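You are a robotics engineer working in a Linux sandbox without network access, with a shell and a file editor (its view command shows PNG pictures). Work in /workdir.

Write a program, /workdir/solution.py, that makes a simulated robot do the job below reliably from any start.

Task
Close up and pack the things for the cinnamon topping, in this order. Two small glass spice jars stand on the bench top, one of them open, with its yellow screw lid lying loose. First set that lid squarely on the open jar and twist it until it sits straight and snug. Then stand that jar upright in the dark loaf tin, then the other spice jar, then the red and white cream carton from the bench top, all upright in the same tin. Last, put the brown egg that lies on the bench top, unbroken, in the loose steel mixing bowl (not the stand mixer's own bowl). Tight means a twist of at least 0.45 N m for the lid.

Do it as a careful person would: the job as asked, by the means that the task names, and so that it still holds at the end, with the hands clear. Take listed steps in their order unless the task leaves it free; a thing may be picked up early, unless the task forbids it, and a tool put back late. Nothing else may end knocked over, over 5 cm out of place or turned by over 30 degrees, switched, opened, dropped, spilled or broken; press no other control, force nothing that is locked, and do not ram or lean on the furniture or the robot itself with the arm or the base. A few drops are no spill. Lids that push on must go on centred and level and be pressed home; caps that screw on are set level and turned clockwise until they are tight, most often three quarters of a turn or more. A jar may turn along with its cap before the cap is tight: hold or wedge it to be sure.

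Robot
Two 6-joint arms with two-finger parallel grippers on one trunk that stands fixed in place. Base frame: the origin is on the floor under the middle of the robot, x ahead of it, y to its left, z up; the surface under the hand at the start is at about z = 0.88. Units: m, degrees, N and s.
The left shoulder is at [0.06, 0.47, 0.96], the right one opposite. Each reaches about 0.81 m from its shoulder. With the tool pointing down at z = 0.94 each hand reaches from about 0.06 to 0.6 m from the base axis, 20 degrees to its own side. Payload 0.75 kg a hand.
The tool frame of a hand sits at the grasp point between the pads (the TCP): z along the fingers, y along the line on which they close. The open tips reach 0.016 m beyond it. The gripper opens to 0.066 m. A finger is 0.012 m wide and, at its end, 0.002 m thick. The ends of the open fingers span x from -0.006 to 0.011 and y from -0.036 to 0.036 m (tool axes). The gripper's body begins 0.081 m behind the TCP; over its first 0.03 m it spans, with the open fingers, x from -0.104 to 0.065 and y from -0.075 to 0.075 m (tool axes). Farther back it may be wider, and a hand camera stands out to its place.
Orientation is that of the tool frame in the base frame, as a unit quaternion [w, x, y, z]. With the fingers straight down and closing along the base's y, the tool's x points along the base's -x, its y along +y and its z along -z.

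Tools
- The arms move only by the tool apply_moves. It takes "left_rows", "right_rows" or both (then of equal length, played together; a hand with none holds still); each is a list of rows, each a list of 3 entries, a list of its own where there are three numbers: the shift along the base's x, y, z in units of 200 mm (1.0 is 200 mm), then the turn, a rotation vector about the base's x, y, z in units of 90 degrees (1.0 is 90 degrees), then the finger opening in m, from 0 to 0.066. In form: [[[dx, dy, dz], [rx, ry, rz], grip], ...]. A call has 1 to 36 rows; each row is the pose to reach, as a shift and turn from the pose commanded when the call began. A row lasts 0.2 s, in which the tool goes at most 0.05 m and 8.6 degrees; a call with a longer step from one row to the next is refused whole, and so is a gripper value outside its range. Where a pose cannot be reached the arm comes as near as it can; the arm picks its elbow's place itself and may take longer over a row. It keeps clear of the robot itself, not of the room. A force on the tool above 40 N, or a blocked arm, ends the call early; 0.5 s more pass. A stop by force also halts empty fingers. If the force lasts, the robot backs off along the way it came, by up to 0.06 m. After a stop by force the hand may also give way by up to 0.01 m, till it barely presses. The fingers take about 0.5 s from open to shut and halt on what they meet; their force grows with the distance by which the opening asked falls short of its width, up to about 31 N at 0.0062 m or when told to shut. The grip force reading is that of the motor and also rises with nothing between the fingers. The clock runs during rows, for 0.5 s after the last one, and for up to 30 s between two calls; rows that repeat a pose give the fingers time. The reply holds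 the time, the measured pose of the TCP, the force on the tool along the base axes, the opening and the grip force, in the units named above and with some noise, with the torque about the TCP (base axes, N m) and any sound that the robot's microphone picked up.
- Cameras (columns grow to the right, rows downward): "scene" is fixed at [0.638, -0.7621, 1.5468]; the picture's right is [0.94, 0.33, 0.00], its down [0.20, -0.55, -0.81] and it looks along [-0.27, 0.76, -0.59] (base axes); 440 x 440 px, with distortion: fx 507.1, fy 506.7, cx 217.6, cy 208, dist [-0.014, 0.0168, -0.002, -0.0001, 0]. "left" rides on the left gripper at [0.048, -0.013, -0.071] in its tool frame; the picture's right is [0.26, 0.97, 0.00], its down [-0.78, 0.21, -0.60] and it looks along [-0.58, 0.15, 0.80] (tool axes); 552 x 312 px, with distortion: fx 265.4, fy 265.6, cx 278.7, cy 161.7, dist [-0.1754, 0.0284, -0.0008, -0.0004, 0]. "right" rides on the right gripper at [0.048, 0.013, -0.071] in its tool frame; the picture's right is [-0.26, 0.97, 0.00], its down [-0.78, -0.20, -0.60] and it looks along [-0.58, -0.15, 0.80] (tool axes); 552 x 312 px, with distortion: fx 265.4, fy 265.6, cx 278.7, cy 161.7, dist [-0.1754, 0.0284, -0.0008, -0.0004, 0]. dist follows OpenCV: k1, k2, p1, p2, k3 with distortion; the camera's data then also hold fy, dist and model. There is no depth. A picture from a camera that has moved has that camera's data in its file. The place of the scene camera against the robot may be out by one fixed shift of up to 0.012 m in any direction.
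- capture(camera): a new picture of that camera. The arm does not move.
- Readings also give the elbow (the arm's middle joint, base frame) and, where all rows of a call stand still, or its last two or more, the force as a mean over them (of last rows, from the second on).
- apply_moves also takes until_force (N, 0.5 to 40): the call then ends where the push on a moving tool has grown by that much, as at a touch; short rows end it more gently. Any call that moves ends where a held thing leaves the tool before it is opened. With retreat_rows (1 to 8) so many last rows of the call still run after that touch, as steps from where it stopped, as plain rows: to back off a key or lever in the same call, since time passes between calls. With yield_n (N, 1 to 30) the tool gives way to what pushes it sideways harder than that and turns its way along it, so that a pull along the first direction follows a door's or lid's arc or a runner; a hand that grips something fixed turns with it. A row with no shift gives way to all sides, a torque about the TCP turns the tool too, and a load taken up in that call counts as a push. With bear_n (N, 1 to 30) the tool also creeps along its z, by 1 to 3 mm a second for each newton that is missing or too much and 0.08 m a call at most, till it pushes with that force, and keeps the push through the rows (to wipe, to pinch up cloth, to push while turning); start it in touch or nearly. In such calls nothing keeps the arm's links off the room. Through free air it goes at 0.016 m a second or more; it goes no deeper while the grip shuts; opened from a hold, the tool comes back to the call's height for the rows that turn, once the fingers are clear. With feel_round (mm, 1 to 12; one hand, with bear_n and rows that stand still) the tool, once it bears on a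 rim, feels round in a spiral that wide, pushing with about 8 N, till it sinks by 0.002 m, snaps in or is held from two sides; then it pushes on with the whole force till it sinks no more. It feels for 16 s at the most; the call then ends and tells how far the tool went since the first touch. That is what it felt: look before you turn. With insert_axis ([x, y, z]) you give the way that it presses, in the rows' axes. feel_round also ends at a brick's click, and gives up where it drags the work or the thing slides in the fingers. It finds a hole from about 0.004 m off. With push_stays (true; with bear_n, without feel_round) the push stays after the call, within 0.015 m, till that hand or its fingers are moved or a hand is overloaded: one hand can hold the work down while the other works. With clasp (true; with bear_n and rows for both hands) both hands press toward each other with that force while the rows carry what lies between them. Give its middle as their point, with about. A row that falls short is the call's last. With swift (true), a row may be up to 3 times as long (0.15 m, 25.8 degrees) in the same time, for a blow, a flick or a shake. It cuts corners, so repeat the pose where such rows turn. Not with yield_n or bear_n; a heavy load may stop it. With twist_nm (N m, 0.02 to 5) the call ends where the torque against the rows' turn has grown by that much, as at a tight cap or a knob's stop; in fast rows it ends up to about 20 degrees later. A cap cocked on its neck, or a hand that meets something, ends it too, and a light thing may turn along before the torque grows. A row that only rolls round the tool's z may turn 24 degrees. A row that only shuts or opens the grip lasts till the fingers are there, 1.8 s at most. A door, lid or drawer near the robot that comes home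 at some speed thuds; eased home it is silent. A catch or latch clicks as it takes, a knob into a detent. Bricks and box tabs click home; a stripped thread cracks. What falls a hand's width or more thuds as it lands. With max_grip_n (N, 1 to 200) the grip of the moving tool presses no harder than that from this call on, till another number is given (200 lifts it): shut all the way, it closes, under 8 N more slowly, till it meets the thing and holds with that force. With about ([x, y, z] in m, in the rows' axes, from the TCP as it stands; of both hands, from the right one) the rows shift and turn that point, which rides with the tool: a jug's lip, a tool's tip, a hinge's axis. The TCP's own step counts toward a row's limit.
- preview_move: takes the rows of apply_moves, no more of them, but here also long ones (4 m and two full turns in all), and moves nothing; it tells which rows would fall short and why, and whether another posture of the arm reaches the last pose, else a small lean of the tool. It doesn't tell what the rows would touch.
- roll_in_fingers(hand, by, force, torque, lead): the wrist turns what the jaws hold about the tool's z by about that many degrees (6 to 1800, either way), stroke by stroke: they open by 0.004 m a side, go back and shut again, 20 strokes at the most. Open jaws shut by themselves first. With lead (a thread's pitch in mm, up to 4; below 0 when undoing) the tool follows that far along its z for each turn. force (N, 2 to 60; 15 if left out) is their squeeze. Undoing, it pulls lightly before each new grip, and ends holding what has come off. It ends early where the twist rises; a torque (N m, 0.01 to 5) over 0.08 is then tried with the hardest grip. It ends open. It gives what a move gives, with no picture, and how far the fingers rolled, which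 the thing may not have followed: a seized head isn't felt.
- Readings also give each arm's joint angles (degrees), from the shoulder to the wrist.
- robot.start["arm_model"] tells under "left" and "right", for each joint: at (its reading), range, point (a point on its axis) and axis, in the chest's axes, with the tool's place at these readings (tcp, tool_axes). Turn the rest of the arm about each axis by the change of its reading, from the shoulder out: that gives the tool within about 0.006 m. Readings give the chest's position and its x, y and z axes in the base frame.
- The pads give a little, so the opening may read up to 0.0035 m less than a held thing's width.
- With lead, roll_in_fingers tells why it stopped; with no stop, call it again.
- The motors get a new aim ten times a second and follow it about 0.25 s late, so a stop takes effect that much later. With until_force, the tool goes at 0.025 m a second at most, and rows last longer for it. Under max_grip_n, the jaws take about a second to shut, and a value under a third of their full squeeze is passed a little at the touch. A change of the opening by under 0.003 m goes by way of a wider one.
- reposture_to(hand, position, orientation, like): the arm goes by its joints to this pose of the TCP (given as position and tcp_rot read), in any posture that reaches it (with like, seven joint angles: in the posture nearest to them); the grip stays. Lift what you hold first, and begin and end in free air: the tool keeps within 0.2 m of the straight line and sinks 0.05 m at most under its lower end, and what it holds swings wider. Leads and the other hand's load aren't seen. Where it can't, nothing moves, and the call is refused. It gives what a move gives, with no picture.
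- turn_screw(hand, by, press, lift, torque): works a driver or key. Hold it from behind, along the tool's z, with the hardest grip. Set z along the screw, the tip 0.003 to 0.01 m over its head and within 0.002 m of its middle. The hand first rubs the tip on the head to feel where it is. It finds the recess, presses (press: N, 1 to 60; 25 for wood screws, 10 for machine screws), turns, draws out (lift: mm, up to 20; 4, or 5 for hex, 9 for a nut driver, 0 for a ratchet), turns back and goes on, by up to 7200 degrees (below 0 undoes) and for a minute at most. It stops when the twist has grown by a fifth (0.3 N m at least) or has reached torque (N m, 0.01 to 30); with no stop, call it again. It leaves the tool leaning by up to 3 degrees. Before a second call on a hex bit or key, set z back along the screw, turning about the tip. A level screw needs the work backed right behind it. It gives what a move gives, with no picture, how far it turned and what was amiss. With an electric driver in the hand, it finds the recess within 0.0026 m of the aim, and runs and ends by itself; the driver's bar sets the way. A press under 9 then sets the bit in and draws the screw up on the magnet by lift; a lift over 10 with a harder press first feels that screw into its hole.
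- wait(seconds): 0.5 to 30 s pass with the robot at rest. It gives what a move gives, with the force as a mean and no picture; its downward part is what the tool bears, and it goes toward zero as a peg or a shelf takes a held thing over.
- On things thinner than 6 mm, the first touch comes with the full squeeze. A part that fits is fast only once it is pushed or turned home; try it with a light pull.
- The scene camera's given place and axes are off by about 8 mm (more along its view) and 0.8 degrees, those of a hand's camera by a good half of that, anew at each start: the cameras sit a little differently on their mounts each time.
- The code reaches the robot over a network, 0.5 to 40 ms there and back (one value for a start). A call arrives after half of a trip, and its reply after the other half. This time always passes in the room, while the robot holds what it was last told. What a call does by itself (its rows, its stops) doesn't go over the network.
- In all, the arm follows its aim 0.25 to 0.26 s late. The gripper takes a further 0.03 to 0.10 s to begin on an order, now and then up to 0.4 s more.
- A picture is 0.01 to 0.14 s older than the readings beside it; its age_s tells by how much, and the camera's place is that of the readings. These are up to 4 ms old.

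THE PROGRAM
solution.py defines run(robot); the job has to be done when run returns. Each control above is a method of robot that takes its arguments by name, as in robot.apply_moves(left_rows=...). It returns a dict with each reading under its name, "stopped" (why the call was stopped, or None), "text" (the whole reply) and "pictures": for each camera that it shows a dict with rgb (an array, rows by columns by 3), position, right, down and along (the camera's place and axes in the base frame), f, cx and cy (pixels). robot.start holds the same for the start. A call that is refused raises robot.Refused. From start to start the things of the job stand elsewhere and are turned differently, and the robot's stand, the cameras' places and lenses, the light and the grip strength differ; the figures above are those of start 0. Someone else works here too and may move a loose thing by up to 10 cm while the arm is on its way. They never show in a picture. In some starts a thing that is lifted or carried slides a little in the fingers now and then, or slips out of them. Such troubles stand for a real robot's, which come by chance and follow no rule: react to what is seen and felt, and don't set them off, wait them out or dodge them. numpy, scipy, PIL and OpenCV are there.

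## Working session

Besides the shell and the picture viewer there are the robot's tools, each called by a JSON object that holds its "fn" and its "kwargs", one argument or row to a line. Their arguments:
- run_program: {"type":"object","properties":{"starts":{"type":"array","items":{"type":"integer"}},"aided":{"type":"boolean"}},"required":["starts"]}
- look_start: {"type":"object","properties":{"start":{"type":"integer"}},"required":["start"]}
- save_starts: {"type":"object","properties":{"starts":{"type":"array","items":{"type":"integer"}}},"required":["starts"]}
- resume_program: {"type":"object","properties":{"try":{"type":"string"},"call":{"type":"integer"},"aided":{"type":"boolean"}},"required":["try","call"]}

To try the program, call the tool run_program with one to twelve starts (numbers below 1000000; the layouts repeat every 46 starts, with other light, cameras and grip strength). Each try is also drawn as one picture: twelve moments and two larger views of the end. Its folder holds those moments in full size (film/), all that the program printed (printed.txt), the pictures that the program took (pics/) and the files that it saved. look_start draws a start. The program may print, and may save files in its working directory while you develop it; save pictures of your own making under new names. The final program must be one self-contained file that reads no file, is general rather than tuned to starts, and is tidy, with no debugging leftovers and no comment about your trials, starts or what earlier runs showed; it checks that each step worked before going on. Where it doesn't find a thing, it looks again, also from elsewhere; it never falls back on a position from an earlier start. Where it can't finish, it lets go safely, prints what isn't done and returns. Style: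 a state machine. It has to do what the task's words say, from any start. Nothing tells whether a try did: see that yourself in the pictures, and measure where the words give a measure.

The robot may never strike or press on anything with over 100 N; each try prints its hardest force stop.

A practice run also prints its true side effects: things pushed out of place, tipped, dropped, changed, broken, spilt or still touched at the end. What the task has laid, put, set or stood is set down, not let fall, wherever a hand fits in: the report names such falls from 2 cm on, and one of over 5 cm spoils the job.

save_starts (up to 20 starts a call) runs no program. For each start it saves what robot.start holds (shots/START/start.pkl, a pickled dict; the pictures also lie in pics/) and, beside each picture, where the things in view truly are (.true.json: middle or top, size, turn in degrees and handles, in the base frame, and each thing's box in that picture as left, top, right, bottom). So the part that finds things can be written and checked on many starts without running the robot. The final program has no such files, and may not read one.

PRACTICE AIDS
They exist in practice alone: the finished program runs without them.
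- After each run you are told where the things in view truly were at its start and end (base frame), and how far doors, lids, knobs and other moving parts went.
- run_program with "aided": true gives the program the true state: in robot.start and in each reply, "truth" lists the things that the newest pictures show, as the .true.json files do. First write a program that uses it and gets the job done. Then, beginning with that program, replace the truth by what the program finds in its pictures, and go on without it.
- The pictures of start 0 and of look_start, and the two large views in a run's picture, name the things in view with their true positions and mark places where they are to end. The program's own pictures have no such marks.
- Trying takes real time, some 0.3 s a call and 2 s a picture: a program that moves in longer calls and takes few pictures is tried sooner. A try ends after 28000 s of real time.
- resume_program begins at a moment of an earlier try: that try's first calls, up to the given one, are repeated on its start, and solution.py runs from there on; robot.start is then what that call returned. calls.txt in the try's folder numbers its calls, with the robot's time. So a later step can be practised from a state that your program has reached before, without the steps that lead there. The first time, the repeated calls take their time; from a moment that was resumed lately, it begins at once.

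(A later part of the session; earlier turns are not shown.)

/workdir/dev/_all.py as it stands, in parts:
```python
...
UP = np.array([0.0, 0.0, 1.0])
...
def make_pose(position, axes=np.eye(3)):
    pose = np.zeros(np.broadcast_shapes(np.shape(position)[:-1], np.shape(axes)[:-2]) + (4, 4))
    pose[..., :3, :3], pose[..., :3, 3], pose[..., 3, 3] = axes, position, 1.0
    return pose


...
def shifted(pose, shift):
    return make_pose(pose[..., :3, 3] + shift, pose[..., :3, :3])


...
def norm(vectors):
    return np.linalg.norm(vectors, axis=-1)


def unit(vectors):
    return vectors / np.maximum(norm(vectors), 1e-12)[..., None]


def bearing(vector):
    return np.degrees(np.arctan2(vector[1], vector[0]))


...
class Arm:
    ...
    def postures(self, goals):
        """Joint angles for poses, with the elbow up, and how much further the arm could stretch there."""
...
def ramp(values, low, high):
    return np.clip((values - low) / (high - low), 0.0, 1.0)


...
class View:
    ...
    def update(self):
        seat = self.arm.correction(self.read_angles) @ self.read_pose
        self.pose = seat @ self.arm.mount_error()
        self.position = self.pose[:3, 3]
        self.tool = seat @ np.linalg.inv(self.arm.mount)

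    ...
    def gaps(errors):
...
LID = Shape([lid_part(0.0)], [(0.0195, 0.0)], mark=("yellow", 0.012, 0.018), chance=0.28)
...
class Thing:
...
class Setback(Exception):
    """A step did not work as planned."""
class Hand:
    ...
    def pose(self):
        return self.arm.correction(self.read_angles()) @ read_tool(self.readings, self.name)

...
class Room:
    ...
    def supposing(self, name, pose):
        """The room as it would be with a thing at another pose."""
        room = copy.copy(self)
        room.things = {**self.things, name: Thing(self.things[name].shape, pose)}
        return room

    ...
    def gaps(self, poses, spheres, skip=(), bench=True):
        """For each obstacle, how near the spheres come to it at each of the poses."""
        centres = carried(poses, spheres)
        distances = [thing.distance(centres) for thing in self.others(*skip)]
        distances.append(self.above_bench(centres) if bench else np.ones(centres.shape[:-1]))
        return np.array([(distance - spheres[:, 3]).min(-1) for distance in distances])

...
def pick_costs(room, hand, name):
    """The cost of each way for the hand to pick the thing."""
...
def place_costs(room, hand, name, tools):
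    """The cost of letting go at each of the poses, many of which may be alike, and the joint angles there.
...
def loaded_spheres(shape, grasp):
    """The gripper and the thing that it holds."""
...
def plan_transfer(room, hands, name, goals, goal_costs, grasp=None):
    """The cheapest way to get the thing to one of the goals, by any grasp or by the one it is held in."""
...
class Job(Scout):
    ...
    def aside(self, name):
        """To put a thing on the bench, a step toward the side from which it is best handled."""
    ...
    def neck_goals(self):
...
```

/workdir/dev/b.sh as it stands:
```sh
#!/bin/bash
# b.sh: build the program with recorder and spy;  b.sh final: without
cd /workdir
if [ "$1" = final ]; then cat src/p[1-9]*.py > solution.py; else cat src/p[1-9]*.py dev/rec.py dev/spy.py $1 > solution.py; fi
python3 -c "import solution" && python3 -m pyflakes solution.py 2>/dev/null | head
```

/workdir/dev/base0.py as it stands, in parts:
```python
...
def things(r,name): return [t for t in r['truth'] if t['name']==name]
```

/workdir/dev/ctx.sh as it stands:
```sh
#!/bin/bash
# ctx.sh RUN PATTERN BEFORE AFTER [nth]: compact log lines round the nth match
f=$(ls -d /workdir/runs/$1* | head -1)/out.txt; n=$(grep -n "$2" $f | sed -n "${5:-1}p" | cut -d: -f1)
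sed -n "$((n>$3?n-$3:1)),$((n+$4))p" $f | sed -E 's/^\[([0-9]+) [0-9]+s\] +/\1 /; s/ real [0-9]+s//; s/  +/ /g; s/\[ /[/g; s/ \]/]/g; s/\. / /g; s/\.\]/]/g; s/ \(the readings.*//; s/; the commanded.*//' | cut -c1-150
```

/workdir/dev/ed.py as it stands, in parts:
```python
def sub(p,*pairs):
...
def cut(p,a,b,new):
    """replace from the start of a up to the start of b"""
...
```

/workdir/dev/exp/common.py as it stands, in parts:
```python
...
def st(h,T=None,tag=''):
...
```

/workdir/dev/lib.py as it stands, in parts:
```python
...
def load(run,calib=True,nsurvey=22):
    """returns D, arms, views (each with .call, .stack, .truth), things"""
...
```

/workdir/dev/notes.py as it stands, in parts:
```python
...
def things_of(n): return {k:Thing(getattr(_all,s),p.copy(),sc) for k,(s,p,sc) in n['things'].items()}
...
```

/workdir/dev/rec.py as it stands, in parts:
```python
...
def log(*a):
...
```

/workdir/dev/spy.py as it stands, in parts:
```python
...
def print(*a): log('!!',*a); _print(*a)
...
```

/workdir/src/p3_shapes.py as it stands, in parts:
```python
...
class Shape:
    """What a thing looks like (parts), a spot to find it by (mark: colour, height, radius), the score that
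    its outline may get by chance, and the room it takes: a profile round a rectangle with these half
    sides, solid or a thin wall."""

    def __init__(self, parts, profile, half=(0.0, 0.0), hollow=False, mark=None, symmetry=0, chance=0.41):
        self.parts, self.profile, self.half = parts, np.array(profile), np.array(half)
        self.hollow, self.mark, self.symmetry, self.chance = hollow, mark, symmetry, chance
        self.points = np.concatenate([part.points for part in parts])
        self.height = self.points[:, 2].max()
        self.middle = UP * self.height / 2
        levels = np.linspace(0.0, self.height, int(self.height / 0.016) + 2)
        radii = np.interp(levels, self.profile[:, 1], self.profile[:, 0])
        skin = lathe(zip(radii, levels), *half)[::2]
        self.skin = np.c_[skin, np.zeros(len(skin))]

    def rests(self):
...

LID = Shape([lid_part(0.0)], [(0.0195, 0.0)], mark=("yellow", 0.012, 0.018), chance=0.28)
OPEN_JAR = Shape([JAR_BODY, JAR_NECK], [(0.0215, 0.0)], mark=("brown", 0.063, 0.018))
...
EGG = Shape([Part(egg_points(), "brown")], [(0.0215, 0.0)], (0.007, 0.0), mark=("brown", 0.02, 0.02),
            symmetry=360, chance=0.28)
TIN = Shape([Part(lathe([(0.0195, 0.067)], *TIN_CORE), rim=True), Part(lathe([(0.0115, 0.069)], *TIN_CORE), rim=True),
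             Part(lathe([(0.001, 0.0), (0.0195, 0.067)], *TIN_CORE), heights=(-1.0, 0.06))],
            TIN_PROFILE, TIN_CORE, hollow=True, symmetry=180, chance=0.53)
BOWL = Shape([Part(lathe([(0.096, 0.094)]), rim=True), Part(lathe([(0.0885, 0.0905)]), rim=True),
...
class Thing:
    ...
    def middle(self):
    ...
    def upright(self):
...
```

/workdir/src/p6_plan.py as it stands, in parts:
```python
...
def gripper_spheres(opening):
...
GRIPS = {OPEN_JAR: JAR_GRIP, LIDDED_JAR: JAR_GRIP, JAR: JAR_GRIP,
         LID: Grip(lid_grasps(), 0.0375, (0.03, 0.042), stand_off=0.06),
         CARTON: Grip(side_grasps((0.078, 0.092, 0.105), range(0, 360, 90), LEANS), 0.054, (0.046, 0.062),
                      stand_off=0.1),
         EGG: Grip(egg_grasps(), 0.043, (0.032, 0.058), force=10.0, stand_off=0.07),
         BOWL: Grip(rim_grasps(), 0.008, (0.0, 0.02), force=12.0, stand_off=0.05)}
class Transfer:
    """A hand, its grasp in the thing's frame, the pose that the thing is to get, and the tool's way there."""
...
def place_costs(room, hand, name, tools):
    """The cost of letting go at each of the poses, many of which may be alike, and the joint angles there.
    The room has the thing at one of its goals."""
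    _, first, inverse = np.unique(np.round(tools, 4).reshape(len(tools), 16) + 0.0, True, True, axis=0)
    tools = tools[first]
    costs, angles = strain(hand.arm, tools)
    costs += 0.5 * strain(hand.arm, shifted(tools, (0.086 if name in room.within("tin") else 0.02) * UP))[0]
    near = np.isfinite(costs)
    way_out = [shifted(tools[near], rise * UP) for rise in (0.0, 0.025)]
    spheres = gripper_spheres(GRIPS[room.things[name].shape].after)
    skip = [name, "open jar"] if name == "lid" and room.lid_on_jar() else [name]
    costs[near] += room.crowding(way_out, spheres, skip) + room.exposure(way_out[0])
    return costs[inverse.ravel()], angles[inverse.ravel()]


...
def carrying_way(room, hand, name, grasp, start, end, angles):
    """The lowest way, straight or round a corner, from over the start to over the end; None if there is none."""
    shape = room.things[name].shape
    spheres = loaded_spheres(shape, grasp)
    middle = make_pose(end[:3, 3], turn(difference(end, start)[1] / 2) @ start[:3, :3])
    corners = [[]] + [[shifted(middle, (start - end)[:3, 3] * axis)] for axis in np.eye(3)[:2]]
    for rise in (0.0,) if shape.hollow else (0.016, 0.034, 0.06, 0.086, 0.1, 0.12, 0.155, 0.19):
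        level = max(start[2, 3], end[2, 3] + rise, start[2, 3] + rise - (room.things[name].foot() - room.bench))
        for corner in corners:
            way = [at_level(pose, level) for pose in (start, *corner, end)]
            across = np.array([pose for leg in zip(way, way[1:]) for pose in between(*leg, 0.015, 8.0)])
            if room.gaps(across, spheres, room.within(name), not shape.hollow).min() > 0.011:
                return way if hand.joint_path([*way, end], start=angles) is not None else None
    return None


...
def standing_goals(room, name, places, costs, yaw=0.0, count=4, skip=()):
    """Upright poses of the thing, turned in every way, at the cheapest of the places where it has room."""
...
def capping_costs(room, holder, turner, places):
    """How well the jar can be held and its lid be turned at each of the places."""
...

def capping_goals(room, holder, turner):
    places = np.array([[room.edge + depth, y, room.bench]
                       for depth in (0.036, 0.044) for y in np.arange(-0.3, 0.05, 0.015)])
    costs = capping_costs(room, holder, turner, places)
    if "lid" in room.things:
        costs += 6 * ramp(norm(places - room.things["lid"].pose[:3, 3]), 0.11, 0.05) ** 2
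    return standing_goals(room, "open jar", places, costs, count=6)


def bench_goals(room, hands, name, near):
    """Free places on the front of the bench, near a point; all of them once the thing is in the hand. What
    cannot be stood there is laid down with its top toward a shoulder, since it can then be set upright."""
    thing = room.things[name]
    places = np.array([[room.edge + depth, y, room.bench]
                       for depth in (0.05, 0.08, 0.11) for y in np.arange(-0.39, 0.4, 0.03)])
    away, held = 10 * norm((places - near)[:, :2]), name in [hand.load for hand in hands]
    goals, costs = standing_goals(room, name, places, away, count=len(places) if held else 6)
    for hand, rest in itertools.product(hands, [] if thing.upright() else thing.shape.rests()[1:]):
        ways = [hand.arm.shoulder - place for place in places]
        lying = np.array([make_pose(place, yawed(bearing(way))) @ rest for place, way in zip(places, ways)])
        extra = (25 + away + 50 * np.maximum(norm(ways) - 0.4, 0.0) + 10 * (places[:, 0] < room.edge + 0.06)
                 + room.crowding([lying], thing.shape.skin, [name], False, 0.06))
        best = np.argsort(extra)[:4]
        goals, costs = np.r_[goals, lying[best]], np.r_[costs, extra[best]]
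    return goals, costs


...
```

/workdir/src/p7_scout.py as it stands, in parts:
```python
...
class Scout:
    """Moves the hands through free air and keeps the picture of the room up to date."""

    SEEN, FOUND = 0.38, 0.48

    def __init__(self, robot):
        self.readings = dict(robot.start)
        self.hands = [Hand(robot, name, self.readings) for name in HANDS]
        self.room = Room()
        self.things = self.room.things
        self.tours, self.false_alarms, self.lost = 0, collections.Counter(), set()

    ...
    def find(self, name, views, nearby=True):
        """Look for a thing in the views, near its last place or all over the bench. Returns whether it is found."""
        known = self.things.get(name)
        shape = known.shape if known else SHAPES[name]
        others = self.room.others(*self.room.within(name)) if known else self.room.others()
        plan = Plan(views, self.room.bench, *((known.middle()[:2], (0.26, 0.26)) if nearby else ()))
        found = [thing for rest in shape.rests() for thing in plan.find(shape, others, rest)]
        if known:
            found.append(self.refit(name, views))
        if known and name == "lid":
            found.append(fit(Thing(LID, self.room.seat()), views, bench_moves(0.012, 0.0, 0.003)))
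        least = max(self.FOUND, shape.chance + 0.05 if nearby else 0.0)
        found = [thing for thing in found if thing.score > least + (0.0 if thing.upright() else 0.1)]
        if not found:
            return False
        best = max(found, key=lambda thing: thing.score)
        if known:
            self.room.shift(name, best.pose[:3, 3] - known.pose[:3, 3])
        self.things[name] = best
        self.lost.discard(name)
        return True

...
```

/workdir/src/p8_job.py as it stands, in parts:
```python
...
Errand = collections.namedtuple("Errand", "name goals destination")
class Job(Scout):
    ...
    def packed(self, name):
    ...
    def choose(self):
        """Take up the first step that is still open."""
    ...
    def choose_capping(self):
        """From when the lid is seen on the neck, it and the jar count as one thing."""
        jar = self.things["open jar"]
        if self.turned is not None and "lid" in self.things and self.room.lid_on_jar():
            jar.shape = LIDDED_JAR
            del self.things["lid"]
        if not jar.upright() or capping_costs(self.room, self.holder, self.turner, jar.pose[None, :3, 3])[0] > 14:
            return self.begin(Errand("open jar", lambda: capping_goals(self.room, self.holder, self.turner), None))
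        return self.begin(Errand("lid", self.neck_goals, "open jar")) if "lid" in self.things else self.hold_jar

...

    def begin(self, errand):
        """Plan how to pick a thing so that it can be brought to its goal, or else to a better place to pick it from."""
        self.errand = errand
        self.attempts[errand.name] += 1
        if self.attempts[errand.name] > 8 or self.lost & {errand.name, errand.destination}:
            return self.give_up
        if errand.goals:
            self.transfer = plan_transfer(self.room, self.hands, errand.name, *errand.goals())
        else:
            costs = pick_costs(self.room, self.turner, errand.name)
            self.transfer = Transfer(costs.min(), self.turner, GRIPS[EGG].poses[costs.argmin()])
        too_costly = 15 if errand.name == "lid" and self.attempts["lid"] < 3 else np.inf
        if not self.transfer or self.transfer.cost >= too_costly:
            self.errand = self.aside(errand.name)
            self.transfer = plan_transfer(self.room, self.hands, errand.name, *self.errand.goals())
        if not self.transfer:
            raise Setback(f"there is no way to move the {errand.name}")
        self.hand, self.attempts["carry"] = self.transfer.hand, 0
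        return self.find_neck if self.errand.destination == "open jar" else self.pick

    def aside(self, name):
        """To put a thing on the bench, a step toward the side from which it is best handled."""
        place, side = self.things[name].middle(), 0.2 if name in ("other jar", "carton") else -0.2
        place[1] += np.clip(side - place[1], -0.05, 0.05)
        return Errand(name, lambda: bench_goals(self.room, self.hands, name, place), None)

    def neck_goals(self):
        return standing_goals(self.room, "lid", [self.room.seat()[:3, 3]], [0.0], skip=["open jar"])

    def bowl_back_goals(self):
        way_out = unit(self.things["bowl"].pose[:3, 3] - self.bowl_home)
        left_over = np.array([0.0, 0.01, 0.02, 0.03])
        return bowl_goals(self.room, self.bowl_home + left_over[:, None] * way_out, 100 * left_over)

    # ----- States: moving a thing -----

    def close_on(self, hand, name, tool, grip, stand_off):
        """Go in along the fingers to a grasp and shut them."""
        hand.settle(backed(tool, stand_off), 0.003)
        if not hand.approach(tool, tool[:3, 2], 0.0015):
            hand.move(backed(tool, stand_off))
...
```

View /workdir/m1.png

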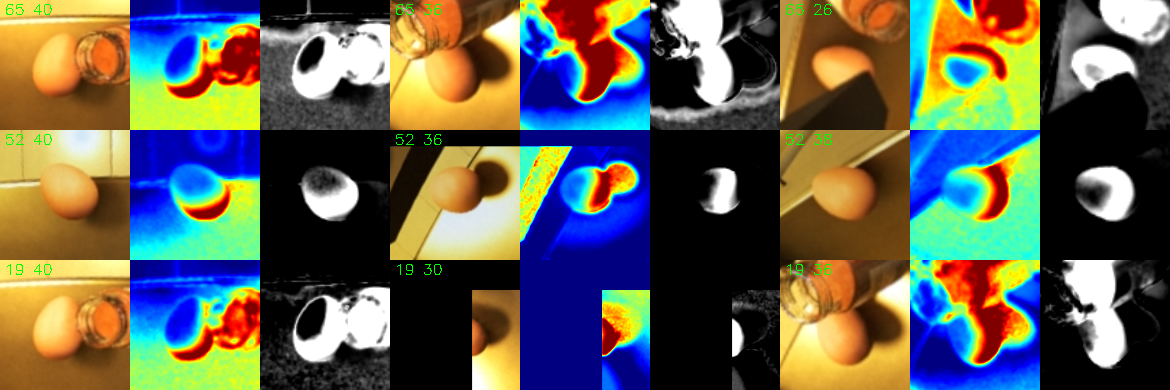

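```bash
cd /workdir && bash dev/ctx.sh 031_start71 "no way to bring" 32 50; cat dev/notes.py dev/t44.py
```

```text
78 == carry open jar
79 truth spice jar [0.362, -0.107, 0.941] -106.0 1
79 load open jar [79] w 0.0423 slid(tool) [1.6 1.4 1] [0 -2.4 -0] [0.3628 -0.1045 0.8905] tilt2 s0.67 sank 1
81 r [0.3379 -0.1217 0.9527] err [-0.1 -1.8 -0] 0.3 F [15 15 -1] w 0.0423 
82 truth spice jar [0.336, -0.123, 0.947] -106.0 2
82 load open jar [82] w 0.0423 slid(tool) [0.3 0.1 0.1] [0 -0.2 0] [0.3357 -0.1216 0.8962] tilt0 s0.67 sank 0
83 track egg [83] d [-0 -0 -1] 0.33 wide [-1 2 -0] 0.32
83 == set_down open jar
84 r [0.3375 -0.1197 0.955] err [-0.9 0.2 0.5] 0.4 F [-10 -13 -5] w 0.0423 
85 r [0.3398 -0.1174 0.9366] err [1.5 2.5 3.1] 0.6 F [-2 -0 8] w 0.0423 press 
86 r [0.3404 -0.1167 0.9365] err [2.1 3.2 8] 0.9 F [1 2 13] w 0.0423 press 
88 grip r 0.056299999999999996 w 0.0564 0.1 [0.3399 -0.1169 0.9371] 
89 r [0.3411 -0.1158 1.0147] err [1.2 1.1 2.6] 0.3 F [0 0 -10] w 0.0564 
89 == review open jar
90 truth spice jar [0.336, -0.12, 0.93] -106.0 0
91 r [0.2705 -0.3789 1.1706] err [0.4 1.1 0.6] 0.3 F [9 3 9] w 0.0564 
93 sight open jar [90, 93] d [1.7 2.2 1] [0.3377 -0.1178 0.881] tilt0 s0.61 
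93 track open jar [90, 93] d [-0 -0 1] 0.67 wide [0 0 -0] 0.60
93 == choose open jar
93 == pick lid
93 plan right cost 10.6 lean 0 h 0.022 q [57 42 55 0 83 27] goal [0.35 -0.03 0.88]
94 l [0.2701 0.3789 1.1714] err [0.1 -1.1 1.4] 0.3 F [-7 3 -9] w 0.066 
95 r [0.357 -0.017 0.9603] err [-2.8 -0.7 -1.7] 0.5 F [2 5 8] w 0.0593 
96 sight lid [96] d [0 -0.9 -0.7] [0.3598 -0.0173 0.8793] tilt0 s0.67 
97 r [0.3613 -0.0179 0.9605] err [1.6 -0.6 -0.8] 0.2 F [-17 -23 -7] w 0.0593 
98 r [0.3607 -0.0165 0.9164] err [0.9 0.7 3.1] 0.5 F [3 4 7] w 0.0593 
99 r [0.3601 -0.0161 0.901] err [0.3 1.2 -0.3] 0.4 F [2 -1 4] w 0.0593 
100 grip r 0.0 w 0.038 30.5 [0.3599 -0.0165 0.9002] 
101 r [0.3588 -0.0173 0.9158] err [-1 -0.9 -2.2] 0.3 F [-1 -1 -10] w 0.038 
101 == carry lid
102 truth lid [0.358, -0.019, 0.905] -91.0 1
102 load lid [102] w 0.038 slid(tool) [0.9 1.2 -3.4] [0 1.6 -0] [0.3568 -0.017 0.8984] tilt2 s0.57 sank -3
103 !! Setback in carry: there is no way to bring the lid to its place
103 == recover lid
103 == carry lid
104 load lid [104] w 0.038 slid(tool) [-0.1 0.1 -0.3] [0 1.3 -0] [0.3567 -0.0169 0.8987] tilt3 s0.58 sank -0
105 !! Setback in carry: there is no way to bring the lid to its place
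105 == recover lid
105 == carry lid
106 load lid [106] w 0.038 slid(tool) [-0.1 -0 -0.4] [0 0.7 0] [0.3567 -0.017 0.8991] tilt4 s0.58 sank -0
107 !! Setback in carry: there is no way to bring the lid to its place
107 == recover lid
107 == carry lid
108 load lid [108] w 0.038 slid(tool) [0.1 0 -0.1] [-0 -1 -0] [0.3567 -0.0169 0.8992] tilt3 s0.58 sank -0
109 !! Setback in carry: there is no way to bring the lid to its place
109 == recover lid
109 == carry lid
110 load lid [110] w 0.038 slid(tool) [0 0.1 -0.5] [0 0.1 0] [0.3566 -0.0169 0.8996] tilt3 s0.58 sank -0
111 !! Setback in carry: there is no way to bring the lid to its place
111 == recover lid
111 == carry lid
112 load lid [112] w 0.038 slid(tool) [-0 0 -0.4] [0 1.4 0] [0.3564 -0.017 0.9001] tilt4 s0.59 sank -0
113 !! Setback in carry: there is no way to bring the lid to its place
113 == recover lid
114 r [0.3594 -0.0161 0.9039] err [0.6 1.2 3.1] 0.2 F [4 3 6] w 0.038 press 
115 r [0.3599 -0.0151 0.9001] err [0.6 1 11.1] 0.5 F [11 13 18] w 0.038 press 
117 grip r 0.052 w 0.052 0.0 [0.3598 -0.0149 0.9003] 
118 r [0.3608 -0.0142 0.9773] err [1 0.7 2.1] 0.3 F [-19 -27 -9] w 0.052 
118 == review lid
119 truth lid [0.359, -0.017, 0.889] -90.0 0
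120 r [0.2698 -0.3801 1.1701] err [-0.2 -0.1 0] 0.4 F [10 2 10] w 0.052 
122 sight lid [119, 121] d [0.9 -0.1 -0.8] [0.3585 -0.0146 0.8804] tilt4 s0.77 
122 track lid [119, 121] d [-0 0 0] 0.76 wide [-0 0 0] 0.76
122 == choose lid
122 == pick lid
122 plan right cost 16.0 lean 4 h 0.022 q [56 46 49 2 88 41] goal [0.35 -0.03 0.88]
123 r [0.3623 -0.0143 0.9602] err [-0.9 -1.5 -2] 0.3 F [-9 -11 -0] w 0.06 
124 sight lid [124] d [-0.7 0.2 1.7] [0.3578 -0.0144 0.8821] tilt4 s0.77 
125 r [0.3621 -0.0107 0.9637] err [-0.4 1.9 -0.2] 0.3 F [-8 -13 -1] w 0.06 
126 r [0.3615 -0.0132 0.9184] err [1.8 0.4 2.4] 0.4 F [21 27 2] w 0.06 
127 r [0.3605 -0.0143 0.9043] err [1.4 -0.4 0.2] 0.3 F [21 25 2] w 0.06 
128 grip r 0.0 w 0.0377 29.9 [0.3593 -0.0144 0.9037] 
129 r [0.3585 -0.0154 0.916] err [-1.3 -1.2 -3.2] 0.6 F [-15 -20 -6] w 0.0377 
129 == carry lid
130 truth lid [0.358, -0.018, 0.901] -91.0 1
130 load lid [130] w 0.0377 slid(tool) [0.2 1.2 -0.6] [-0 -1.8 0] [0.3568 -0.0148 0.8949] tilt2 s0.68 sank -1
132 r [0.3514 -0.0298 0.9197] err [0.2 0.9 1.9] 0.2 F [18 24 1] w 0.0375 
133 truth lid [0.351, -0.032, 0.905] -75.0 2
133 load lid [133] w 0.0375 slid(tool) [-0.1 -0.1 -0] [0 0.9 0] [0.3503 -0.0292 0.8987] tilt1 s0.56 sank -0
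134 == set_down lid
135 r [0.3508 -0.0305 0.9044] err [-0 0.3 6.4] 0.8 F [13 17 8] w 0.0375 press 
136 r [0.3515 -0.03 0.903] err [0.6 0.8 10] 1.0 F [6 7 19] w 0.0373 press 
138 grip r 0.0513 w 0.0513 0.2 [0.352 -0.0297 0.9023] 
"""notes.py RUN [filter ...]: crops of the fits in a run. filter: name or call or lo-hi or 'low'"""
from lib import *
import _all
def open_run(run):
    run=glob.glob(f'/workdir/runs/{run}*')[0].split('/')[-1] if not os.path.exists(f'/workdir/runs/{run}') else run
    D,arms,V=load(run,calib=False)
    if D['notes']:
        for h,e in D['notes'][-1]['errors'].items(): arms[h].errors=e
        for v in V: v.update(); v.fingers=v.finger_mask(4)
    return D,arms,{v.call:v for v in V}
def things_of(n): return {k:Thing(getattr(_all,s),p.copy(),sc) for k,(s,p,sc) in n['things'].items()}
if __name__=='__main__':
    D,arms,V=open_run(sys.argv[1]); ims=[]; fl=sys.argv[2:]
    names=[f for f in fl if not f[0].isdigit() and f!='low']; rng=[tuple(map(int,(f+'-'+f).split('-')[:2])) for f in fl if f[0].isdigit()]
    for n in D['notes']:
        if names and n['name'].replace(' ','') not in names: continue
        if rng and not any(lo<=n['call']<=hi for lo,hi in rng): continue
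        if 'low' in fl and n['score']>.45: continue
        T=things_of(n); th=Thing(getattr(_all,n['shape']),n['pose']); oth=[t for k,t in T.items() if k!=n['name']]
        vs=sorted([V[c] for c in n['views'] if V[c].may_show(th)],key=lambda v:norm(v.position-th.middle()))[:3]
        for v in vs: ims.append(label(crop(v,th,oth,230,1.5),f"{n['call']}/{v.call}{v.arm.name[0]} {n['kind'][0]} {n['name']} {n['score']:.2f}"))
    print(len(ims)); cv2.imwrite('/workdir/m1.png',mont(ims[:35],7))
class Lazy(dict):
    def __init__(s,run):
        run=run if os.path.exists(f'/workdir/runs/{run}') else glob.glob(f'/workdir/runs/{run}*')[0].split('/')[-1]
        s.D=D=pickle.load(open(f'/workdir/runs/{run}/log.pkl','rb')); s.arms={h:Arm(h,D['start']) for h in HANDS}; rd=dict(D['start']); s.R=[]
        for n,kw,r,st in D['calls']:
            if n!='capture' and 'time' in r: rd={**rd,**r}
            s.R.append(rd)
        for h,e in D['notes'][-1]['errors'].items(): s.arms[h].errors=e
    def __missing__(s,c):
        n,kw,r,st=s.D['calls'][c-1]; h=kw['camera']; p=dict(r['pictures'][h]); p['rgb']=cv2.imdecode(p['rgb'],1); rd=s.R[c-1]
        v=View(p,s.arms[h],np.radians(rd[h+'_joint angles'])[Arm.JOINTS],rd[h+'_width']); v.call=c; v.truth=r.get('truth')
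        o='left' if h=='right' else 'right'; tool=s.arms[o].correction(np.radians(rd[o+'_joint angles'])[Arm.JOINTS])@read_tool(rd,o)
        v.other_hand=[carried(tool,sp) for sp in (finger_spheres(rd[o+'_width']),BODY_SPHERES)]
        if len(s)>40: s.clear()
        s[c]=v; return v
from notes import *
V=Lazy(sys.argv[1]); D=V.D; ims=[]
for c in map(int,sys.argv[2:]):
    v=V[c]; im=(255*(bgr(v)/255)**.7).astype(np.uint8); n=[n for n in D['notes'] if n['call']<=c+1][-1]; T=things_of(n)
    for k,t in T.items():
        if v.may_show(t):
            for part,P,p,nn in contour(v,t,v.hidden(t,[o for o in T.values() if o is not t])): draw(im,v,P)
    ims.append(label(im,f'{c}{v.arm.name[0]}'))
cv2.imwrite('/workdir/m1.png',mont(ims,3))
```

```bash
cd /workdir && cat dev/lib.py | head -40; cat dev/resume.py; sed -n 60,120p dev/spy.py; cat dev/t42.py; grep -n "find .* 22" runs/031_start71/out.txt
```

```text
import glob,pickle,sys,os,time
_src=''.join(open(f).read() for f in sorted(glob.glob('/workdir/src/p[0-9]*.py')))
open('/workdir/dev/_all.py','w').write(_src)
from _all import *
from montage import mont
np.set_printoptions(precision=2,suppress=True,linewidth=200)
def load_old(run):
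    D=pickle.load(open(f'/workdir/runs/{run}/log.pkl','rb')); arms={h:Arm(h,D['start']) for h in HANDS}
    V=[View(e['pic'],arms[e['cam']],np.radians(e['read'][e['cam']+'_joint angles'])[Arm.JOINTS],e['read'][e['cam']+'_width']) for e in D['log']]
    return D,arms,V
def load(run,calib=True,nsurvey=22):
    """returns D, arms, views (each with .call, .stack, .truth), things"""
    D=pickle.load(open(f'/workdir/runs/{run}/log.pkl','rb')); arms={h:Arm(h,D['start']) for h in HANDS}
    rd=dict(D['start']); V=[]; D['scene']=[]
    for k,(n,kw,r,st) in enumerate(D['calls']):
        if n=='capture':
            h=kw['camera']; p=dict(r['pictures'][h]); p['rgb']=cv2.imdecode(p['rgb'],1)
            if h=='scene': D['scene'].append(p); continue
            v=View(p,arms[h],np.radians(rd[h+'_joint angles'])[Arm.JOINTS],rd[h+'_width']); v.call=k+1; v.stack=st; v.truth=r.get('truth'); V.append(v)
        elif 'time' in r: rd.update(r)
    if calib:
        f=f'/workdir/dev/cache/{run}.pkl'; os.makedirs('/workdir/dev/cache',exist_ok=True)
        if calib=='new' or not os.path.exists(f):
            calibrate(list(arms.values()),V[:nsurvey]); pickle.dump({h:a.errors for h,a in arms.items()},open(f,'wb'))
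        for h,e in pickle.load(open(f,'rb')).items(): arms[h].errors=e
        for v in V: v.update(); v.fingers=v.finger_mask(4)
    return D,arms,V
def true_things(D):
    T={}
    for tr in [D['start'].get('truth')]+[c[2].get('truth') for c in D['calls'][:47]]:
        for t in tr or []:
            c=np.array(t.get('centre',t.get('top'))); n=t['name']
            if n=='lid': n='lid' if c[2]<.9 else 'jarlid' if c[2]<1 else 'cap'
            n={'single cream carton':'carton','loaf tin':'tin','tin':'x','steel mixing bowl':'bowl'}.get(n,n)
            T.setdefault(n+(f'{c[1]:.3f}' if n=='spice jar' else ''),(c,t.get('yaw'),t))
    for k in [k for k in T if k.startswith('spice')]:
        v=T.pop(k); T['jar2' if norm(v[0][:2]-T['jarlid'][0][:2])<.01 else 'jar1']=v
    return T
def bgr(v): return np.ascontiguousarray(v.rgb[:,:,::-1])
def draw(im,v,P,col=(0,255,0),s=1):
"""resume.py RUN [CALL]: builds solution.py so that it goes on from that choose state"""
import sys,glob,pickle,base64,zlib,os
d=glob.glob(f'/workdir/runs/{sys.argv[1]}*')[0]; D=pickle.load(open(d+'/log.pkl','rb'))
if len(sys.argv)<3: print(d,sorted(D['saves'])); sys.exit()
k=int(sys.argv[2]); start={a:b for a,b in D['start'].items() if a!='truth'}
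start['pictures']={h:{a:b for a,b in p.items() if a!='rgb'} for h,p in start['pictures'].items()}
open('/workdir/dev/_res.py','w').write(f"_CALL={k}\n_RESUME={base64.b64encode(zlib.compress(pickle.dumps((D['saves'][k],start))))!r}\n")
os.system(f"/workdir/dev/b.sh 'dev/_res.py {' '.join(sys.argv[3:])}'"); print(os.path.basename(d),k)
_wrap(Scout,'stays',lambda self,r,b,name,views,**k:(not r or k) and log('   stays',name,r,[v.call for v in views],f"{_TR['stay'][0].score:.2f}" if _TR.get('stay') else '','mark',round(float(self.marked(name,views)),2)))
def _load(self,r,b,hand,view):
    views=[view]
    d=np.linalg.inv(hand.grasp); o=np.linalg.inv(b); t=self.things[hand.load]
    log('   load',hand.load,[v.call for v in views],'w',hand.width(),'slid(tool)',((apply(d,t.shape.middle)-apply(o,t.shape.middle))*1000).round(1),np.degrees(difference(d,o)[1]).round(1),_fmt(t),'KEPT' if hand.grasp is b else '',f'sank {r*1000:.0f}'); _note(self,'load',hand.load,views,t)
_wrap(Scout,'track_load',_load,lambda self,hand,view:hand.grasp)
def _run_(self,r,b,path,**k):
    d=difference(self.pose(),self.arm.forward(path[-1])); rd=self.readings; n=self.name
    if len(REC.calls)>50: log('     ',n[0],self.pose()[:3,3].round(4),'err',(d[0]*1000).round(1),f'{np.degrees(norm(d[1])):.1f}','F',np.array(rd[n+'_wrist_force']).round(0),'w',self.width(),'' if k.get('free',True) else 'press',r or '')
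_wrap(Hand,'follow',_run_)
_wrap(Hand,'set_grip',lambda self,r,b,o,**k:log('      grip',self.name[0],o,'w',self.width(),self.readings[self.name+'_grasp_force'],self.pose()[:3,3].round(4),r or ''))
_wrap(Job,'spin',lambda self,r,b,*a,**k:log('      spin',a,'q5',np.degrees(self.turner.read_angles()[5]).round(1),self.turner.pose()[:3,3].round(4),'Tz',self.torque(),self.readings['left_wrist_torque'][2],'w',self.turner.width(),(r or '')[:40]))
_print=print
def print(*a): log('!!',*a); _print(*a)

def _save(job):
    simple={k:v for k,v in vars(job).items() if isinstance(v,(bool,int,float,type(None),np.ndarray,collections.Counter,set)) and k!='hand'}
    return _pickle.dumps(dict(simple=simple,things=_snap(job),room={k:v for k,v in vars(job.room).items() if k!='things'},readings={k:v for k,v in job.readings.items() if k.startswith(('left','right'))},
        hands=[dict(aim=h.aim,grip=h.grip,load=h.load,grasp=h.grasp) for h in job.hands],arms=[dict(vars(h.arm)) for h in job.hands]))
_RESUME=None
_init=Job.__init__
def _init2(self,robot):
    if _RESUME:
        import base64,zlib
        S,start=_pickle.loads(zlib.decompress(base64.b64decode(_RESUME))); S=_pickle.loads(S); robot.start=start; robot.calls+=[('skip',{},{},[])]*_CALL
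    _init(self,robot)
    if _RESUME:
        vars(self).update(S['simple']); vars(self.room).update(S['room']); self.readings.update(S['readings'])
        self.things.update({k:Thing(globals()[s],p,sc) for k,(s,p,sc) in S['things'].items()})
        for h,a,b in zip(self.hands,S['hands'],S['arms']): vars(h).update(a); vars(h.arm).update(b)
        self.survey=self.choose
Job.__init__=_init2
def _tight(self,r,b): log('   turned',self.turned,'tight',self.tight)
_wrap(Job,'tighten',_tight)
from t33 import *
for k in sorted(B):
    ok,tr,done=simulate(k,'none',9); print(k,ok,*tr,flush=True)
2:[47 100s]    find tin 22 [0.4876 0.1021 0.8815] tilt0 s0.75
3:[47 100s]    find bowl 22 [ 0.5939 -0.175   0.8808] tilt0 s0.67
4:[47 100s]    find carton 22 NOT FOUND
5:[47 100s]    find other jar 22 [0.3792 0.2525 0.8806] tilt0 s0.84
6:[47 100s]    find lid 22 [ 0.3583 -0.0187  0.8796] tilt0 s0.61
7:[47 100s]    find open jar 22 [ 0.3653 -0.108   0.8769] tilt0 s0.63
8:[47 100s]    find egg 22 [ 0.4443 -0.1964  0.879 ] tilt0 s0.73
```

```bash
cd /workdir/dev && cat t33.py; cat > js.py <<'F'
"""job state from a saved choose, offline"""
from lib import *
import _all
def job_at(run,call):
    d=glob.glob(f'/workdir/runs/{run}*')[0]; D=pickle.load(open(d+'/log.pkl','rb'))
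    class R: start=D['start']; Refused=KeyError
    j=Job(R); S=pickle.loads(D['saves'][call])
    vars(j).update(S['simple']); vars(j.room).update(S['room']); j.readings.update(S['readings'])
    j.things.update({k:Thing(getattr(_all,s),p,sc) for k,(s,p,sc) in S['things'].items()})
    for h,a,b in zip(j.hands,S['hands'],S['arms']): vars(h).update(a); vars(h.arm).update(b)
    return j,D
F
cat > t57.py <<'F'
from js import *
from notes import things_of
j,D=job_at('031_start71',93); print(j.room.edge,{k:t.pose[:3,3].round(3) for k,t in j.things.items()},bearing(j.things['tin'].pose[:3,0]))
hand=j.turner
p=plan_transfer(j.room,j.hands,'lid',*j.neck_goals()); print('neck',p and p.cost)
print('pick',pick_costs(j.room,hand,'lid').min())
n=[n for n in D['notes'] if n['call']==102 and n['kind']=='load'][0]; j.things.update(things_of(n))
for c in D['calls'][:102]:
    if 'time' in c[2] and c[0]!='capture': j.readings.update(c[2])
hand.load='lid'; hand.grasp=np.linalg.inv(j.things['lid'].pose)@hand.pose()
goals,costs=j.aside('lid').goals(); print(np.isfinite(costs).sum())
ends=goals@hand.grasp; pc=place_costs(j.room.supposing('lid',goals[0]),hand,'lid',ends)[0]; print(np.isfinite(pc+costs).sum())
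sp=loaded_spheres(LID,hand.grasp)
for dz in (0,.01,.02,.04,.06,.09): print(dz,j.room.gaps(shifted(hand.pose(),dz*UP),sp,['lid'])*1000,hand.arm.postures(shifted(hand.pose(),dz*UP))[1])
print(plan_transfer(j.room,[hand],'lid',goals,costs,hand.grasp))
F
python3 t57.py
```

```text
"""planner after a thing has been moved by up to 10 cm"""
from t19 import *
B=pickle.load(open('bowls.pkl','rb')); rng=np.random.default_rng(int(sys.argv[2])); GAP=float(sys.argv[3]) if sys.argv[3:] else .015
HI=float(sys.argv[4]) if sys.argv[4:] else 9
class FJ: start=START; Refused=KeyError
def displace(room,name):
    th=room.things[name]; names=room.within(name)
    for _ in range(200):
        d=rng.uniform(.05,.1)*toward(rng.uniform(0,360)); p=make_pose(th.pose[:3,3]+d,yawed(rng.uniform(-20,20))@th.pose[:3,:3])
        if apply(p,th.shape.points)[:,0].min()>room.edge+.005 and p[0,3]<max(th.pose[0,3]+.03,room.edge+.24) and GAP<room.gaps(p,th.shape.skin,names,False).min()<HI: break
    else: return None
    M=p@np.linalg.inv(th.pose)
    for n in names: room.things[n].pose=M@room.things[n].pose
    return p[:2,3]
def simulate(k,moved,when):
    J=Job(FJ); room=mk(k); J.room,J.things=room,room.things
    if k in B: room.things['bowl'].pose[:2,3]=B[k][:2]
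    J.give_up=None; tr=[]; done=None
    for i in range(25):
        try:
            if done is None and when==0: done=displace(room,moved)
            st=J.choose()
            if done is None and st and (J.errand.name==moved or J.errand.destination==moved): done=displace(room,moved); when=9; st=J.choose()
        except Setback as e: tr.append('SETBACK '+str(e)); return False,tr,done
        if st is None: return not J.steps_left(),tr,done
        if st==J.hold_jar: J.tight=True; room.things['open jar'].shape=JAR; continue
        n,t=J.errand.name,J.transfer; tr.append(f"{n[:5]}{'' if J.errand.destination else '*'} {t.hand.name[0]}{t.cost:.0f}")
        if t.goal is None: room.things[n].pose=make_pose(room.things['bowl'].pose[:3,3]+FLOOR*UP); continue
        M=t.goal@np.linalg.inv(room.things[n].pose)
        for m in room.within(n): room.things[m].pose=M@room.things[m].pose
        if J.errand.destination=='open jar': J.turned=0.
    return False,tr,done
if __name__=='__main__':
  for i in range(int(sys.argv[1])):
    k=int(rng.choice(list(B))); moved=list(SHAPES)[i%7]; t0=time.time(); ok,tr,done=simulate(k,moved,int(rng.integers(2)))
    worst=max([int(''.join(c for c in x.split()[-1] if c.isdigit()) or 0) for x in tr],default=0)
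    print('ok' if ok else 'FAIL',k,moved,done,*(tr if not ok or worst>25 or len(tr)>8 else []),flush=True)
0.3 {'tin': array([0.49, 0.1 , 0.88]), 'bowl': array([ 0.59, -0.17,  0.88]), 'carton': array([0.35, 0.44, 0.88]), 'other jar': array([0.38, 0.26, 0.88]), 'lid': array([ 0.36, -0.02,  0.88]), 'open jar': array([ 0.34, -0.12,  0.88]), 'egg': array([ 0.44, -0.19,  0.88])} 90.61163121661171
neck 39.0179646673714
pick 4.880301542940147
1608
0
0 [ 43.84 115.12 347.68 182.79  30.53 126.23  17.84] 0.04089498878384967
0.01 [ 46.1  118.47 347.71 184.44  33.74 132.69  27.84] 0.03806209293471485
0.02 [ 48.62 122.45 347.98 186.57  38.62 139.54  37.84] 0.03506802965982969
0.04 [ 48.73 132.13 349.34 192.23  44.36 147.75  57.84] 0.028606567525770177
0.06 [ 49.89 143.72 351.79 199.6   50.28 152.9   77.84] 0.021531652076076768
0.09 [ 62.69 159.34 357.46 213.52  59.84 163.25 107.84] 0.009817357955944073
None
```

```bash
cd /workdir && python3 - <<'F'
import sys; sys.path.insert(0,'dev')
from ed import *
sub('src/p3_shapes.py','''    """What a thing looks like (parts), a spot to find it by (mark: colour, height, radius), the score that
    its outline may get by chance, and the room it takes: a profile round a rectangle with these half
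    sides, solid or a thin wall."""

    def __init__(self, parts, profile, half=(0.0, 0.0), hollow=False, mark=None, symmetry=0, chance=0.41):
        self.parts, self.profile, self.half = parts, np.array(profile), np.array(half)
        self.hollow, self.mark, self.symmetry, self.chance = hollow, mark, symmetry, chance
''','''    """What a thing looks like (parts), a spot to find it by (mark: colour, height, radius), the scores that
    its outline may get by chance (in one place, anywhere), and the room it takes: a profile round a
    rectangle with these half sides, solid or a thin wall."""

    def __init__(self, parts, profile, half=(0.0, 0.0), hollow=False, mark=None, symmetry=0, chance=(0.41, 0.48)):
        self.parts, self.profile, self.half = parts, np.array(profile), np.array(half)
        self.hollow, self.mark, self.symmetry = hollow, mark, symmetry
        self.chance, self.chance_anywhere = chance
''','''mark=("yellow", 0.012, 0.018), chance=0.28)''','''mark=("yellow", 0.012, 0.018), chance=(0.28, 0.43))''',
'''symmetry=360, chance=0.28)''','''symmetry=360, chance=(0.28, 0.37))''','''symmetry=180, chance=0.53)''','''symmetry=180, chance=(0.53, 0.57))''')
sub('src/p7_scout.py','''    SEEN, FOUND = 0.38, 0.48''','''    SEEN = 0.38''','''        least = max(self.FOUND, shape.chance + 0.05 if nearby else 0.0)
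        found = [thing for thing in found if thing.score > least + (0.0 if thing.upright() else 0.1)]
''','''        found = [thing for thing in found if thing.score > shape.chance_anywhere + (0.0 if thing.upright() else 0.1)]
''')
sub('src/p6_plan.py','''    way_out = [shifted(tools[near], rise * UP) for rise in (0.0, 0.025)]
    spheres = gripper_spheres(GRIPS[room.things[name].shape].after)
''','''    shape = room.things[name].shape
    way_out = [shifted(tools[near], rise * UP) for rise in (0.006 if shape.height < 0.05 else 0.0, 0.025)]
    spheres = gripper_spheres(GRIPS[shape].after)
''','''    """The cost of letting go at each of the poses, many of which may be alike, and the joint angles there.
    The room has the thing at one of its goals."""''','''    """The cost of letting go at each of the poses, many of which may be alike, and the joint angles there.
    The room has the thing at one of its goals. Beside a low thing the fingertips may touch the bench."""''',
'''def capping_goals(room, holder, turner):
    places''','''def capping_goals(room, holder, turner):
    """Places for the open jar at the bench's edge, beside which its lid can still be picked."""
    places''',
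'''        costs += 6 * ramp(norm(places - room.things["lid"].pose[:3, 3]), 0.11, 0.05) ** 2
''','''        lid_costs = [pick_costs(room.supposing("open jar", make_pose(place)), turner, "lid").min() for place in places]
        costs += 6 * ramp(norm(places - room.things["lid"].pose[:3, 3]), 0.11, 0.05) ** 2 + np.minimum(lid_costs, 50)
''',
'''    goals, costs = standing_goals(room, name, places, away, count=len(places) if held else 6)
''','''    pointless = 20 * (thing.upright() and not held) * (norm((places - thing.middle())[:, :2]) < 0.035)
    goals, costs = standing_goals(room, name, places, away + pointless, count=len(places) if held else 8)
''')
cut('src/p8_job.py','''        if not jar.upright() or capping_costs''','''        return self.begin(Errand("lid", self.neck_goals''','''        if not jar.upright() or capping_costs(self.room, self.holder, self.turner, jar.pose[None, :3, 3])[0] > 14:
            return self.begin(self.jar_to_edge())
''')
cut('src/p8_job.py','''    def begin(self, errand):''','''    def neck_goals(self):''','''    def begin(self, errand):
        """Plan how to pick a thing so that it can be brought to its goal, or else a detour that makes it easier."""
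        self.attempts[errand.name] += 1
        if self.attempts[errand.name] > 8 or self.lost & {errand.name, errand.destination}:
            return self.give_up
        self.errand, self.transfer = errand, self.plan(errand)
        if not self.transfer or (errand.name == "lid" and self.attempts["lid"] < 3 and self.transfer.cost > 15):
            for detour in [self.aside(errand.name)] + ([] if self.transfer else self.make_room(errand.name)):
                transfer = self.plan(detour)
                if transfer:
                    self.errand, self.transfer = detour, transfer
                    break
        if not self.transfer:
            raise Setback(f"there is no way to move the {errand.name}")
        self.hand, self.attempts["carry"] = self.transfer.hand, 0
        return self.find_neck if self.errand.destination == "open jar" else self.pick

    def plan(self, errand):
        if errand.goals:
            return plan_transfer(self.room, self.hands, errand.name, *errand.goals())
        costs = pick_costs(self.room, self.turner, "egg")
        best = costs.argmin()
        return Transfer(costs[best], self.turner, GRIPS[EGG].poses[best]) if np.isfinite(costs[best]) else None

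    def aside(self, name, step=None):
        """To put a thing on the bench a step away, as a rule toward the side from which it is best handled."""
        place, side = self.things[name].middle(), 0.2 if name in ("other jar", "carton") else -0.2
        place += [0.0, np.clip(side - place[1], -0.05, 0.05), 0.0] if step is None else step
        return Errand(name, lambda: bench_goals(self.room, self.hands, name, place), None)

    def make_room(self, name):
        """Errands that take loose things away from beside a thing, the nearest first."""
        offsets = {other: (thing.middle() - self.things[name].middle()) * [1, 1, 0]
                   for other, thing in self.things.items()
                   if not (other == name or other in self.lost or thing.shape.hollow or self.packed(other))}
        return [self.jar_to_edge() if other == "open jar" and not self.tight else self.aside(other, 0.1 * unit(offset))
                for other, offset in sorted(offsets.items(), key=lambda item: norm(item[1])) if norm(offset) < 0.13]

    def jar_to_edge(self):
        return Errand("open jar", lambda: capping_goals(self.room, self.holder, self.turner), None)

''')
F
grep -n "FOUND" src/*.py; cd dev; python3 t57.py | tail -1; cat > t58.py <<'F'
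from js import *
j,D=job_at('031_start46',102); print(j.room.edge,{k:t.pose[:3,3].round(3) for k,t in j.things.items()},bearing(j.things['tin'].pose[:3,0]))
for i in range(6):
    t0=time.time(); st=j.choose(); t=j.transfer; print(st.__name__,j.errand.name,j.errand.destination,t.cost,t.goal[:3,3],round(time.time()-t0,1))
    j.things[j.errand.name].pose=t.goal
    if j.errand.destination: break
F
python3 t58.py
```

```text
<_all.Transfer object at 0x7f9a060c25d0>
0.246 {'tin': array([0.41, 0.02, 0.88]), 'bowl': array([ 0.66, -0.28,  0.88]), 'carton': array([0.43, 0.35, 0.88]), 'other jar': array([0.29, 0.19, 0.88]), 'lid': array([ 0.33, -0.04,  0.88]), 'open jar': array([ 0.29, -0.02,  0.88]), 'egg': array([ 0.28, -0.33,  0.88])} 93.09331697567677
pick open jar None 28.065746596608225 [ 0.28 -0.15  0.88] 1.8
pick lid None 25.016361719898697 [ 0.3  -0.03  0.88] 0.3
find_neck lid open jar 5.99947075487576 [ 0.28 -0.15  0.97] 0.1
```

```bash
cd /workdir/dev && export OMP_NUM_THREADS=1 OPENBLAS_NUM_THREADS=1 && python3 -c "import lib" && (timeout 560 python3 t42.py 0 0 > /tmp/a.txt 2>&1 & sleep 2; timeout 560 python3 t33.py 70 5 0.002 0.02 > /tmp/b.txt 2>&1; wait); cat /tmp/a.txt | cut -c1-150; grep -c ok /tmp/b.txt; grep -v "^ok [0-9]* [a-z ]* \(None\|\[[^]]*\]\)$" /tmp/b.txt | cut -c1-200
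```

```text
0 True open * r10 lid r7 open  r6 other l6 carto l7 egg r1
1 True open * r12 lid r7 open  r6 other l7 carto l7 bowl* r4 egg r1
2 True open * r8 lid r6 open  l8 other l6 carto l6 egg r1
3 True open * r13 lid r8 open  r9 other l7 carto l8 egg r1
4 True open * r9 lid r5 open  r7 other l6 carto l7 bowl* r6 egg r3 bowl* r2
5 True open * r11 lid r7 open  r6 other l8 carto l7 bowl* r8 egg r2 bowl* r3
6 True lid r7 open  l8 other l6 carto l6 egg r1
7 True open * r12 lid r6 open  r6 other l9 carto l8 bowl* r9 egg r1 bowl* r4
8 True open * r9 lid r5 open  r7 other l6 carto l7 bowl* r8 egg r2 bowl* r3
9 True open * r11 lid r7 open  l7 other l5 carto l6 egg r1
10 True open * r11 lid r9 open  l11 other l7 carto l8 bowl* r8 egg r1 bowl* r3
11 True lid r7 open  r7 other l10 carto l9 egg r2
12 True open * r9 lid r6 open  r9 other l7 carto l8 bowl* r15 egg r5 bowl* r5
13 True open * r9 lid r6 open  r9 other l7 carto l8 bowl* r10 egg r2 bowl* r4
14 True open * r11 lid r7 open  r6 other l8 carto l8 egg r3
15 True open * r9 lid r12 open  l8 other l6 carto l7 bowl* r14 egg r4 bowl* r5
16 True open * r9 lid r12 open  l8 other l6 carto l8 bowl* r9 egg r4 bowl* r2
17 True open * r11 lid r9 open  r10 other l8 carto l9 bowl* r11 egg r4 bowl* r3
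18 True open * r14 lid r8 open  r7 other l9 carto l9 bowl* r19 egg r10 bowl* r4
19 True open * r11 lid r7 open  r6 other l7 carto l7 bowl* r8 egg r1 bowl* r4
20 True open * r9 lid r5 open  r7 other l7 carto l7 bowl* r7 egg r1 bowl* r3
21 True open * r13 lid r8 open  r7 other l9 carto l9 egg r1
24 True open * r10 lid r7 open  r6 other l7 carto l7 egg r2
25 True open * r8 lid r12 open  l8 other l6 carto l8 egg r2
27 True open * r12 lid r9 open  r10 other l9 carto l9 bowl* r11 egg r1 bowl* r6
28 True open * r18 lid* r6 lid* r5 lid r16 open  r9 other l11 carto l10 bowl* r6 egg r1 bowl* r2
29 True open * r11 lid r7 open  r6 other l8 carto l8 bowl* r6 egg r1 bowl* r2
32 True open * r9 lid r6 open  r9 other l8 carto l8 egg r1
69
ok 32 tin [0.42 0.06] open * r33 lid* r30 lid r12 open  r7 other l6 carto l8 egg r1
ok 28 other jar [0.44 0.06] open * r18 lid* r6 lid* r5 lid r16 open  r9 other l10 carto l10 bowl* r6 egg r1 bowl* r2
ok 2 lid [0.33 0.06] open * r27 lid* l24 lid* l7 lid l26 open  l6 other l6 carto l6 egg r1
ok 7 other jar [0.41 0.12] open * r12 lid r6 open  r6 other* l5 other l10 carto l8 bowl* r9 egg r1 bowl* r4
ok 12 lid [ 0.41 -0.03] open * r9 lid* r24 lid r6 open  r9 other l7 carto l8 bowl* r15 egg r5 bowl* r5
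ok 18 open jar [ 0.4  -0.02] open * r14 open * r12 lid r8 open  r7 other l9 carto l9 bowl* r19 egg r10 bowl* r4
FAIL 29 bowl [ 0.58 -0.09] open * r11 lid r7 open  r7 other l8 carto l8 SETBACK there is no way to move the bowl
ok 8 lid [ 0.36 -0.05] open * r25 lid* r24 lid r7 open  r7 other l6 carto l7 bowl* r8 egg r2 bowl* r3
ok 28 carton None open * r18 lid* r6 lid* r5 lid r16 open  r9 other l11 carto l10 bowl* r6 egg r1 bowl* r2
ok 28 tin [ 0.53 -0.08] open * r25 lid* r9 lid* r5 lid r16 open  r7 other r16 carto l16 bowl* r6 egg r1 bowl* r2
ok 5 lid [ 0.35 -0.06] open * r11 open * r27 lid r24 open  r6 other l8 carto l7 bowl* r8 egg r2 bowl* r3
```

```bash
cd /workdir && bash dev/b.sh && cp -r src dev/v32_src
```

```text
(no output)
```

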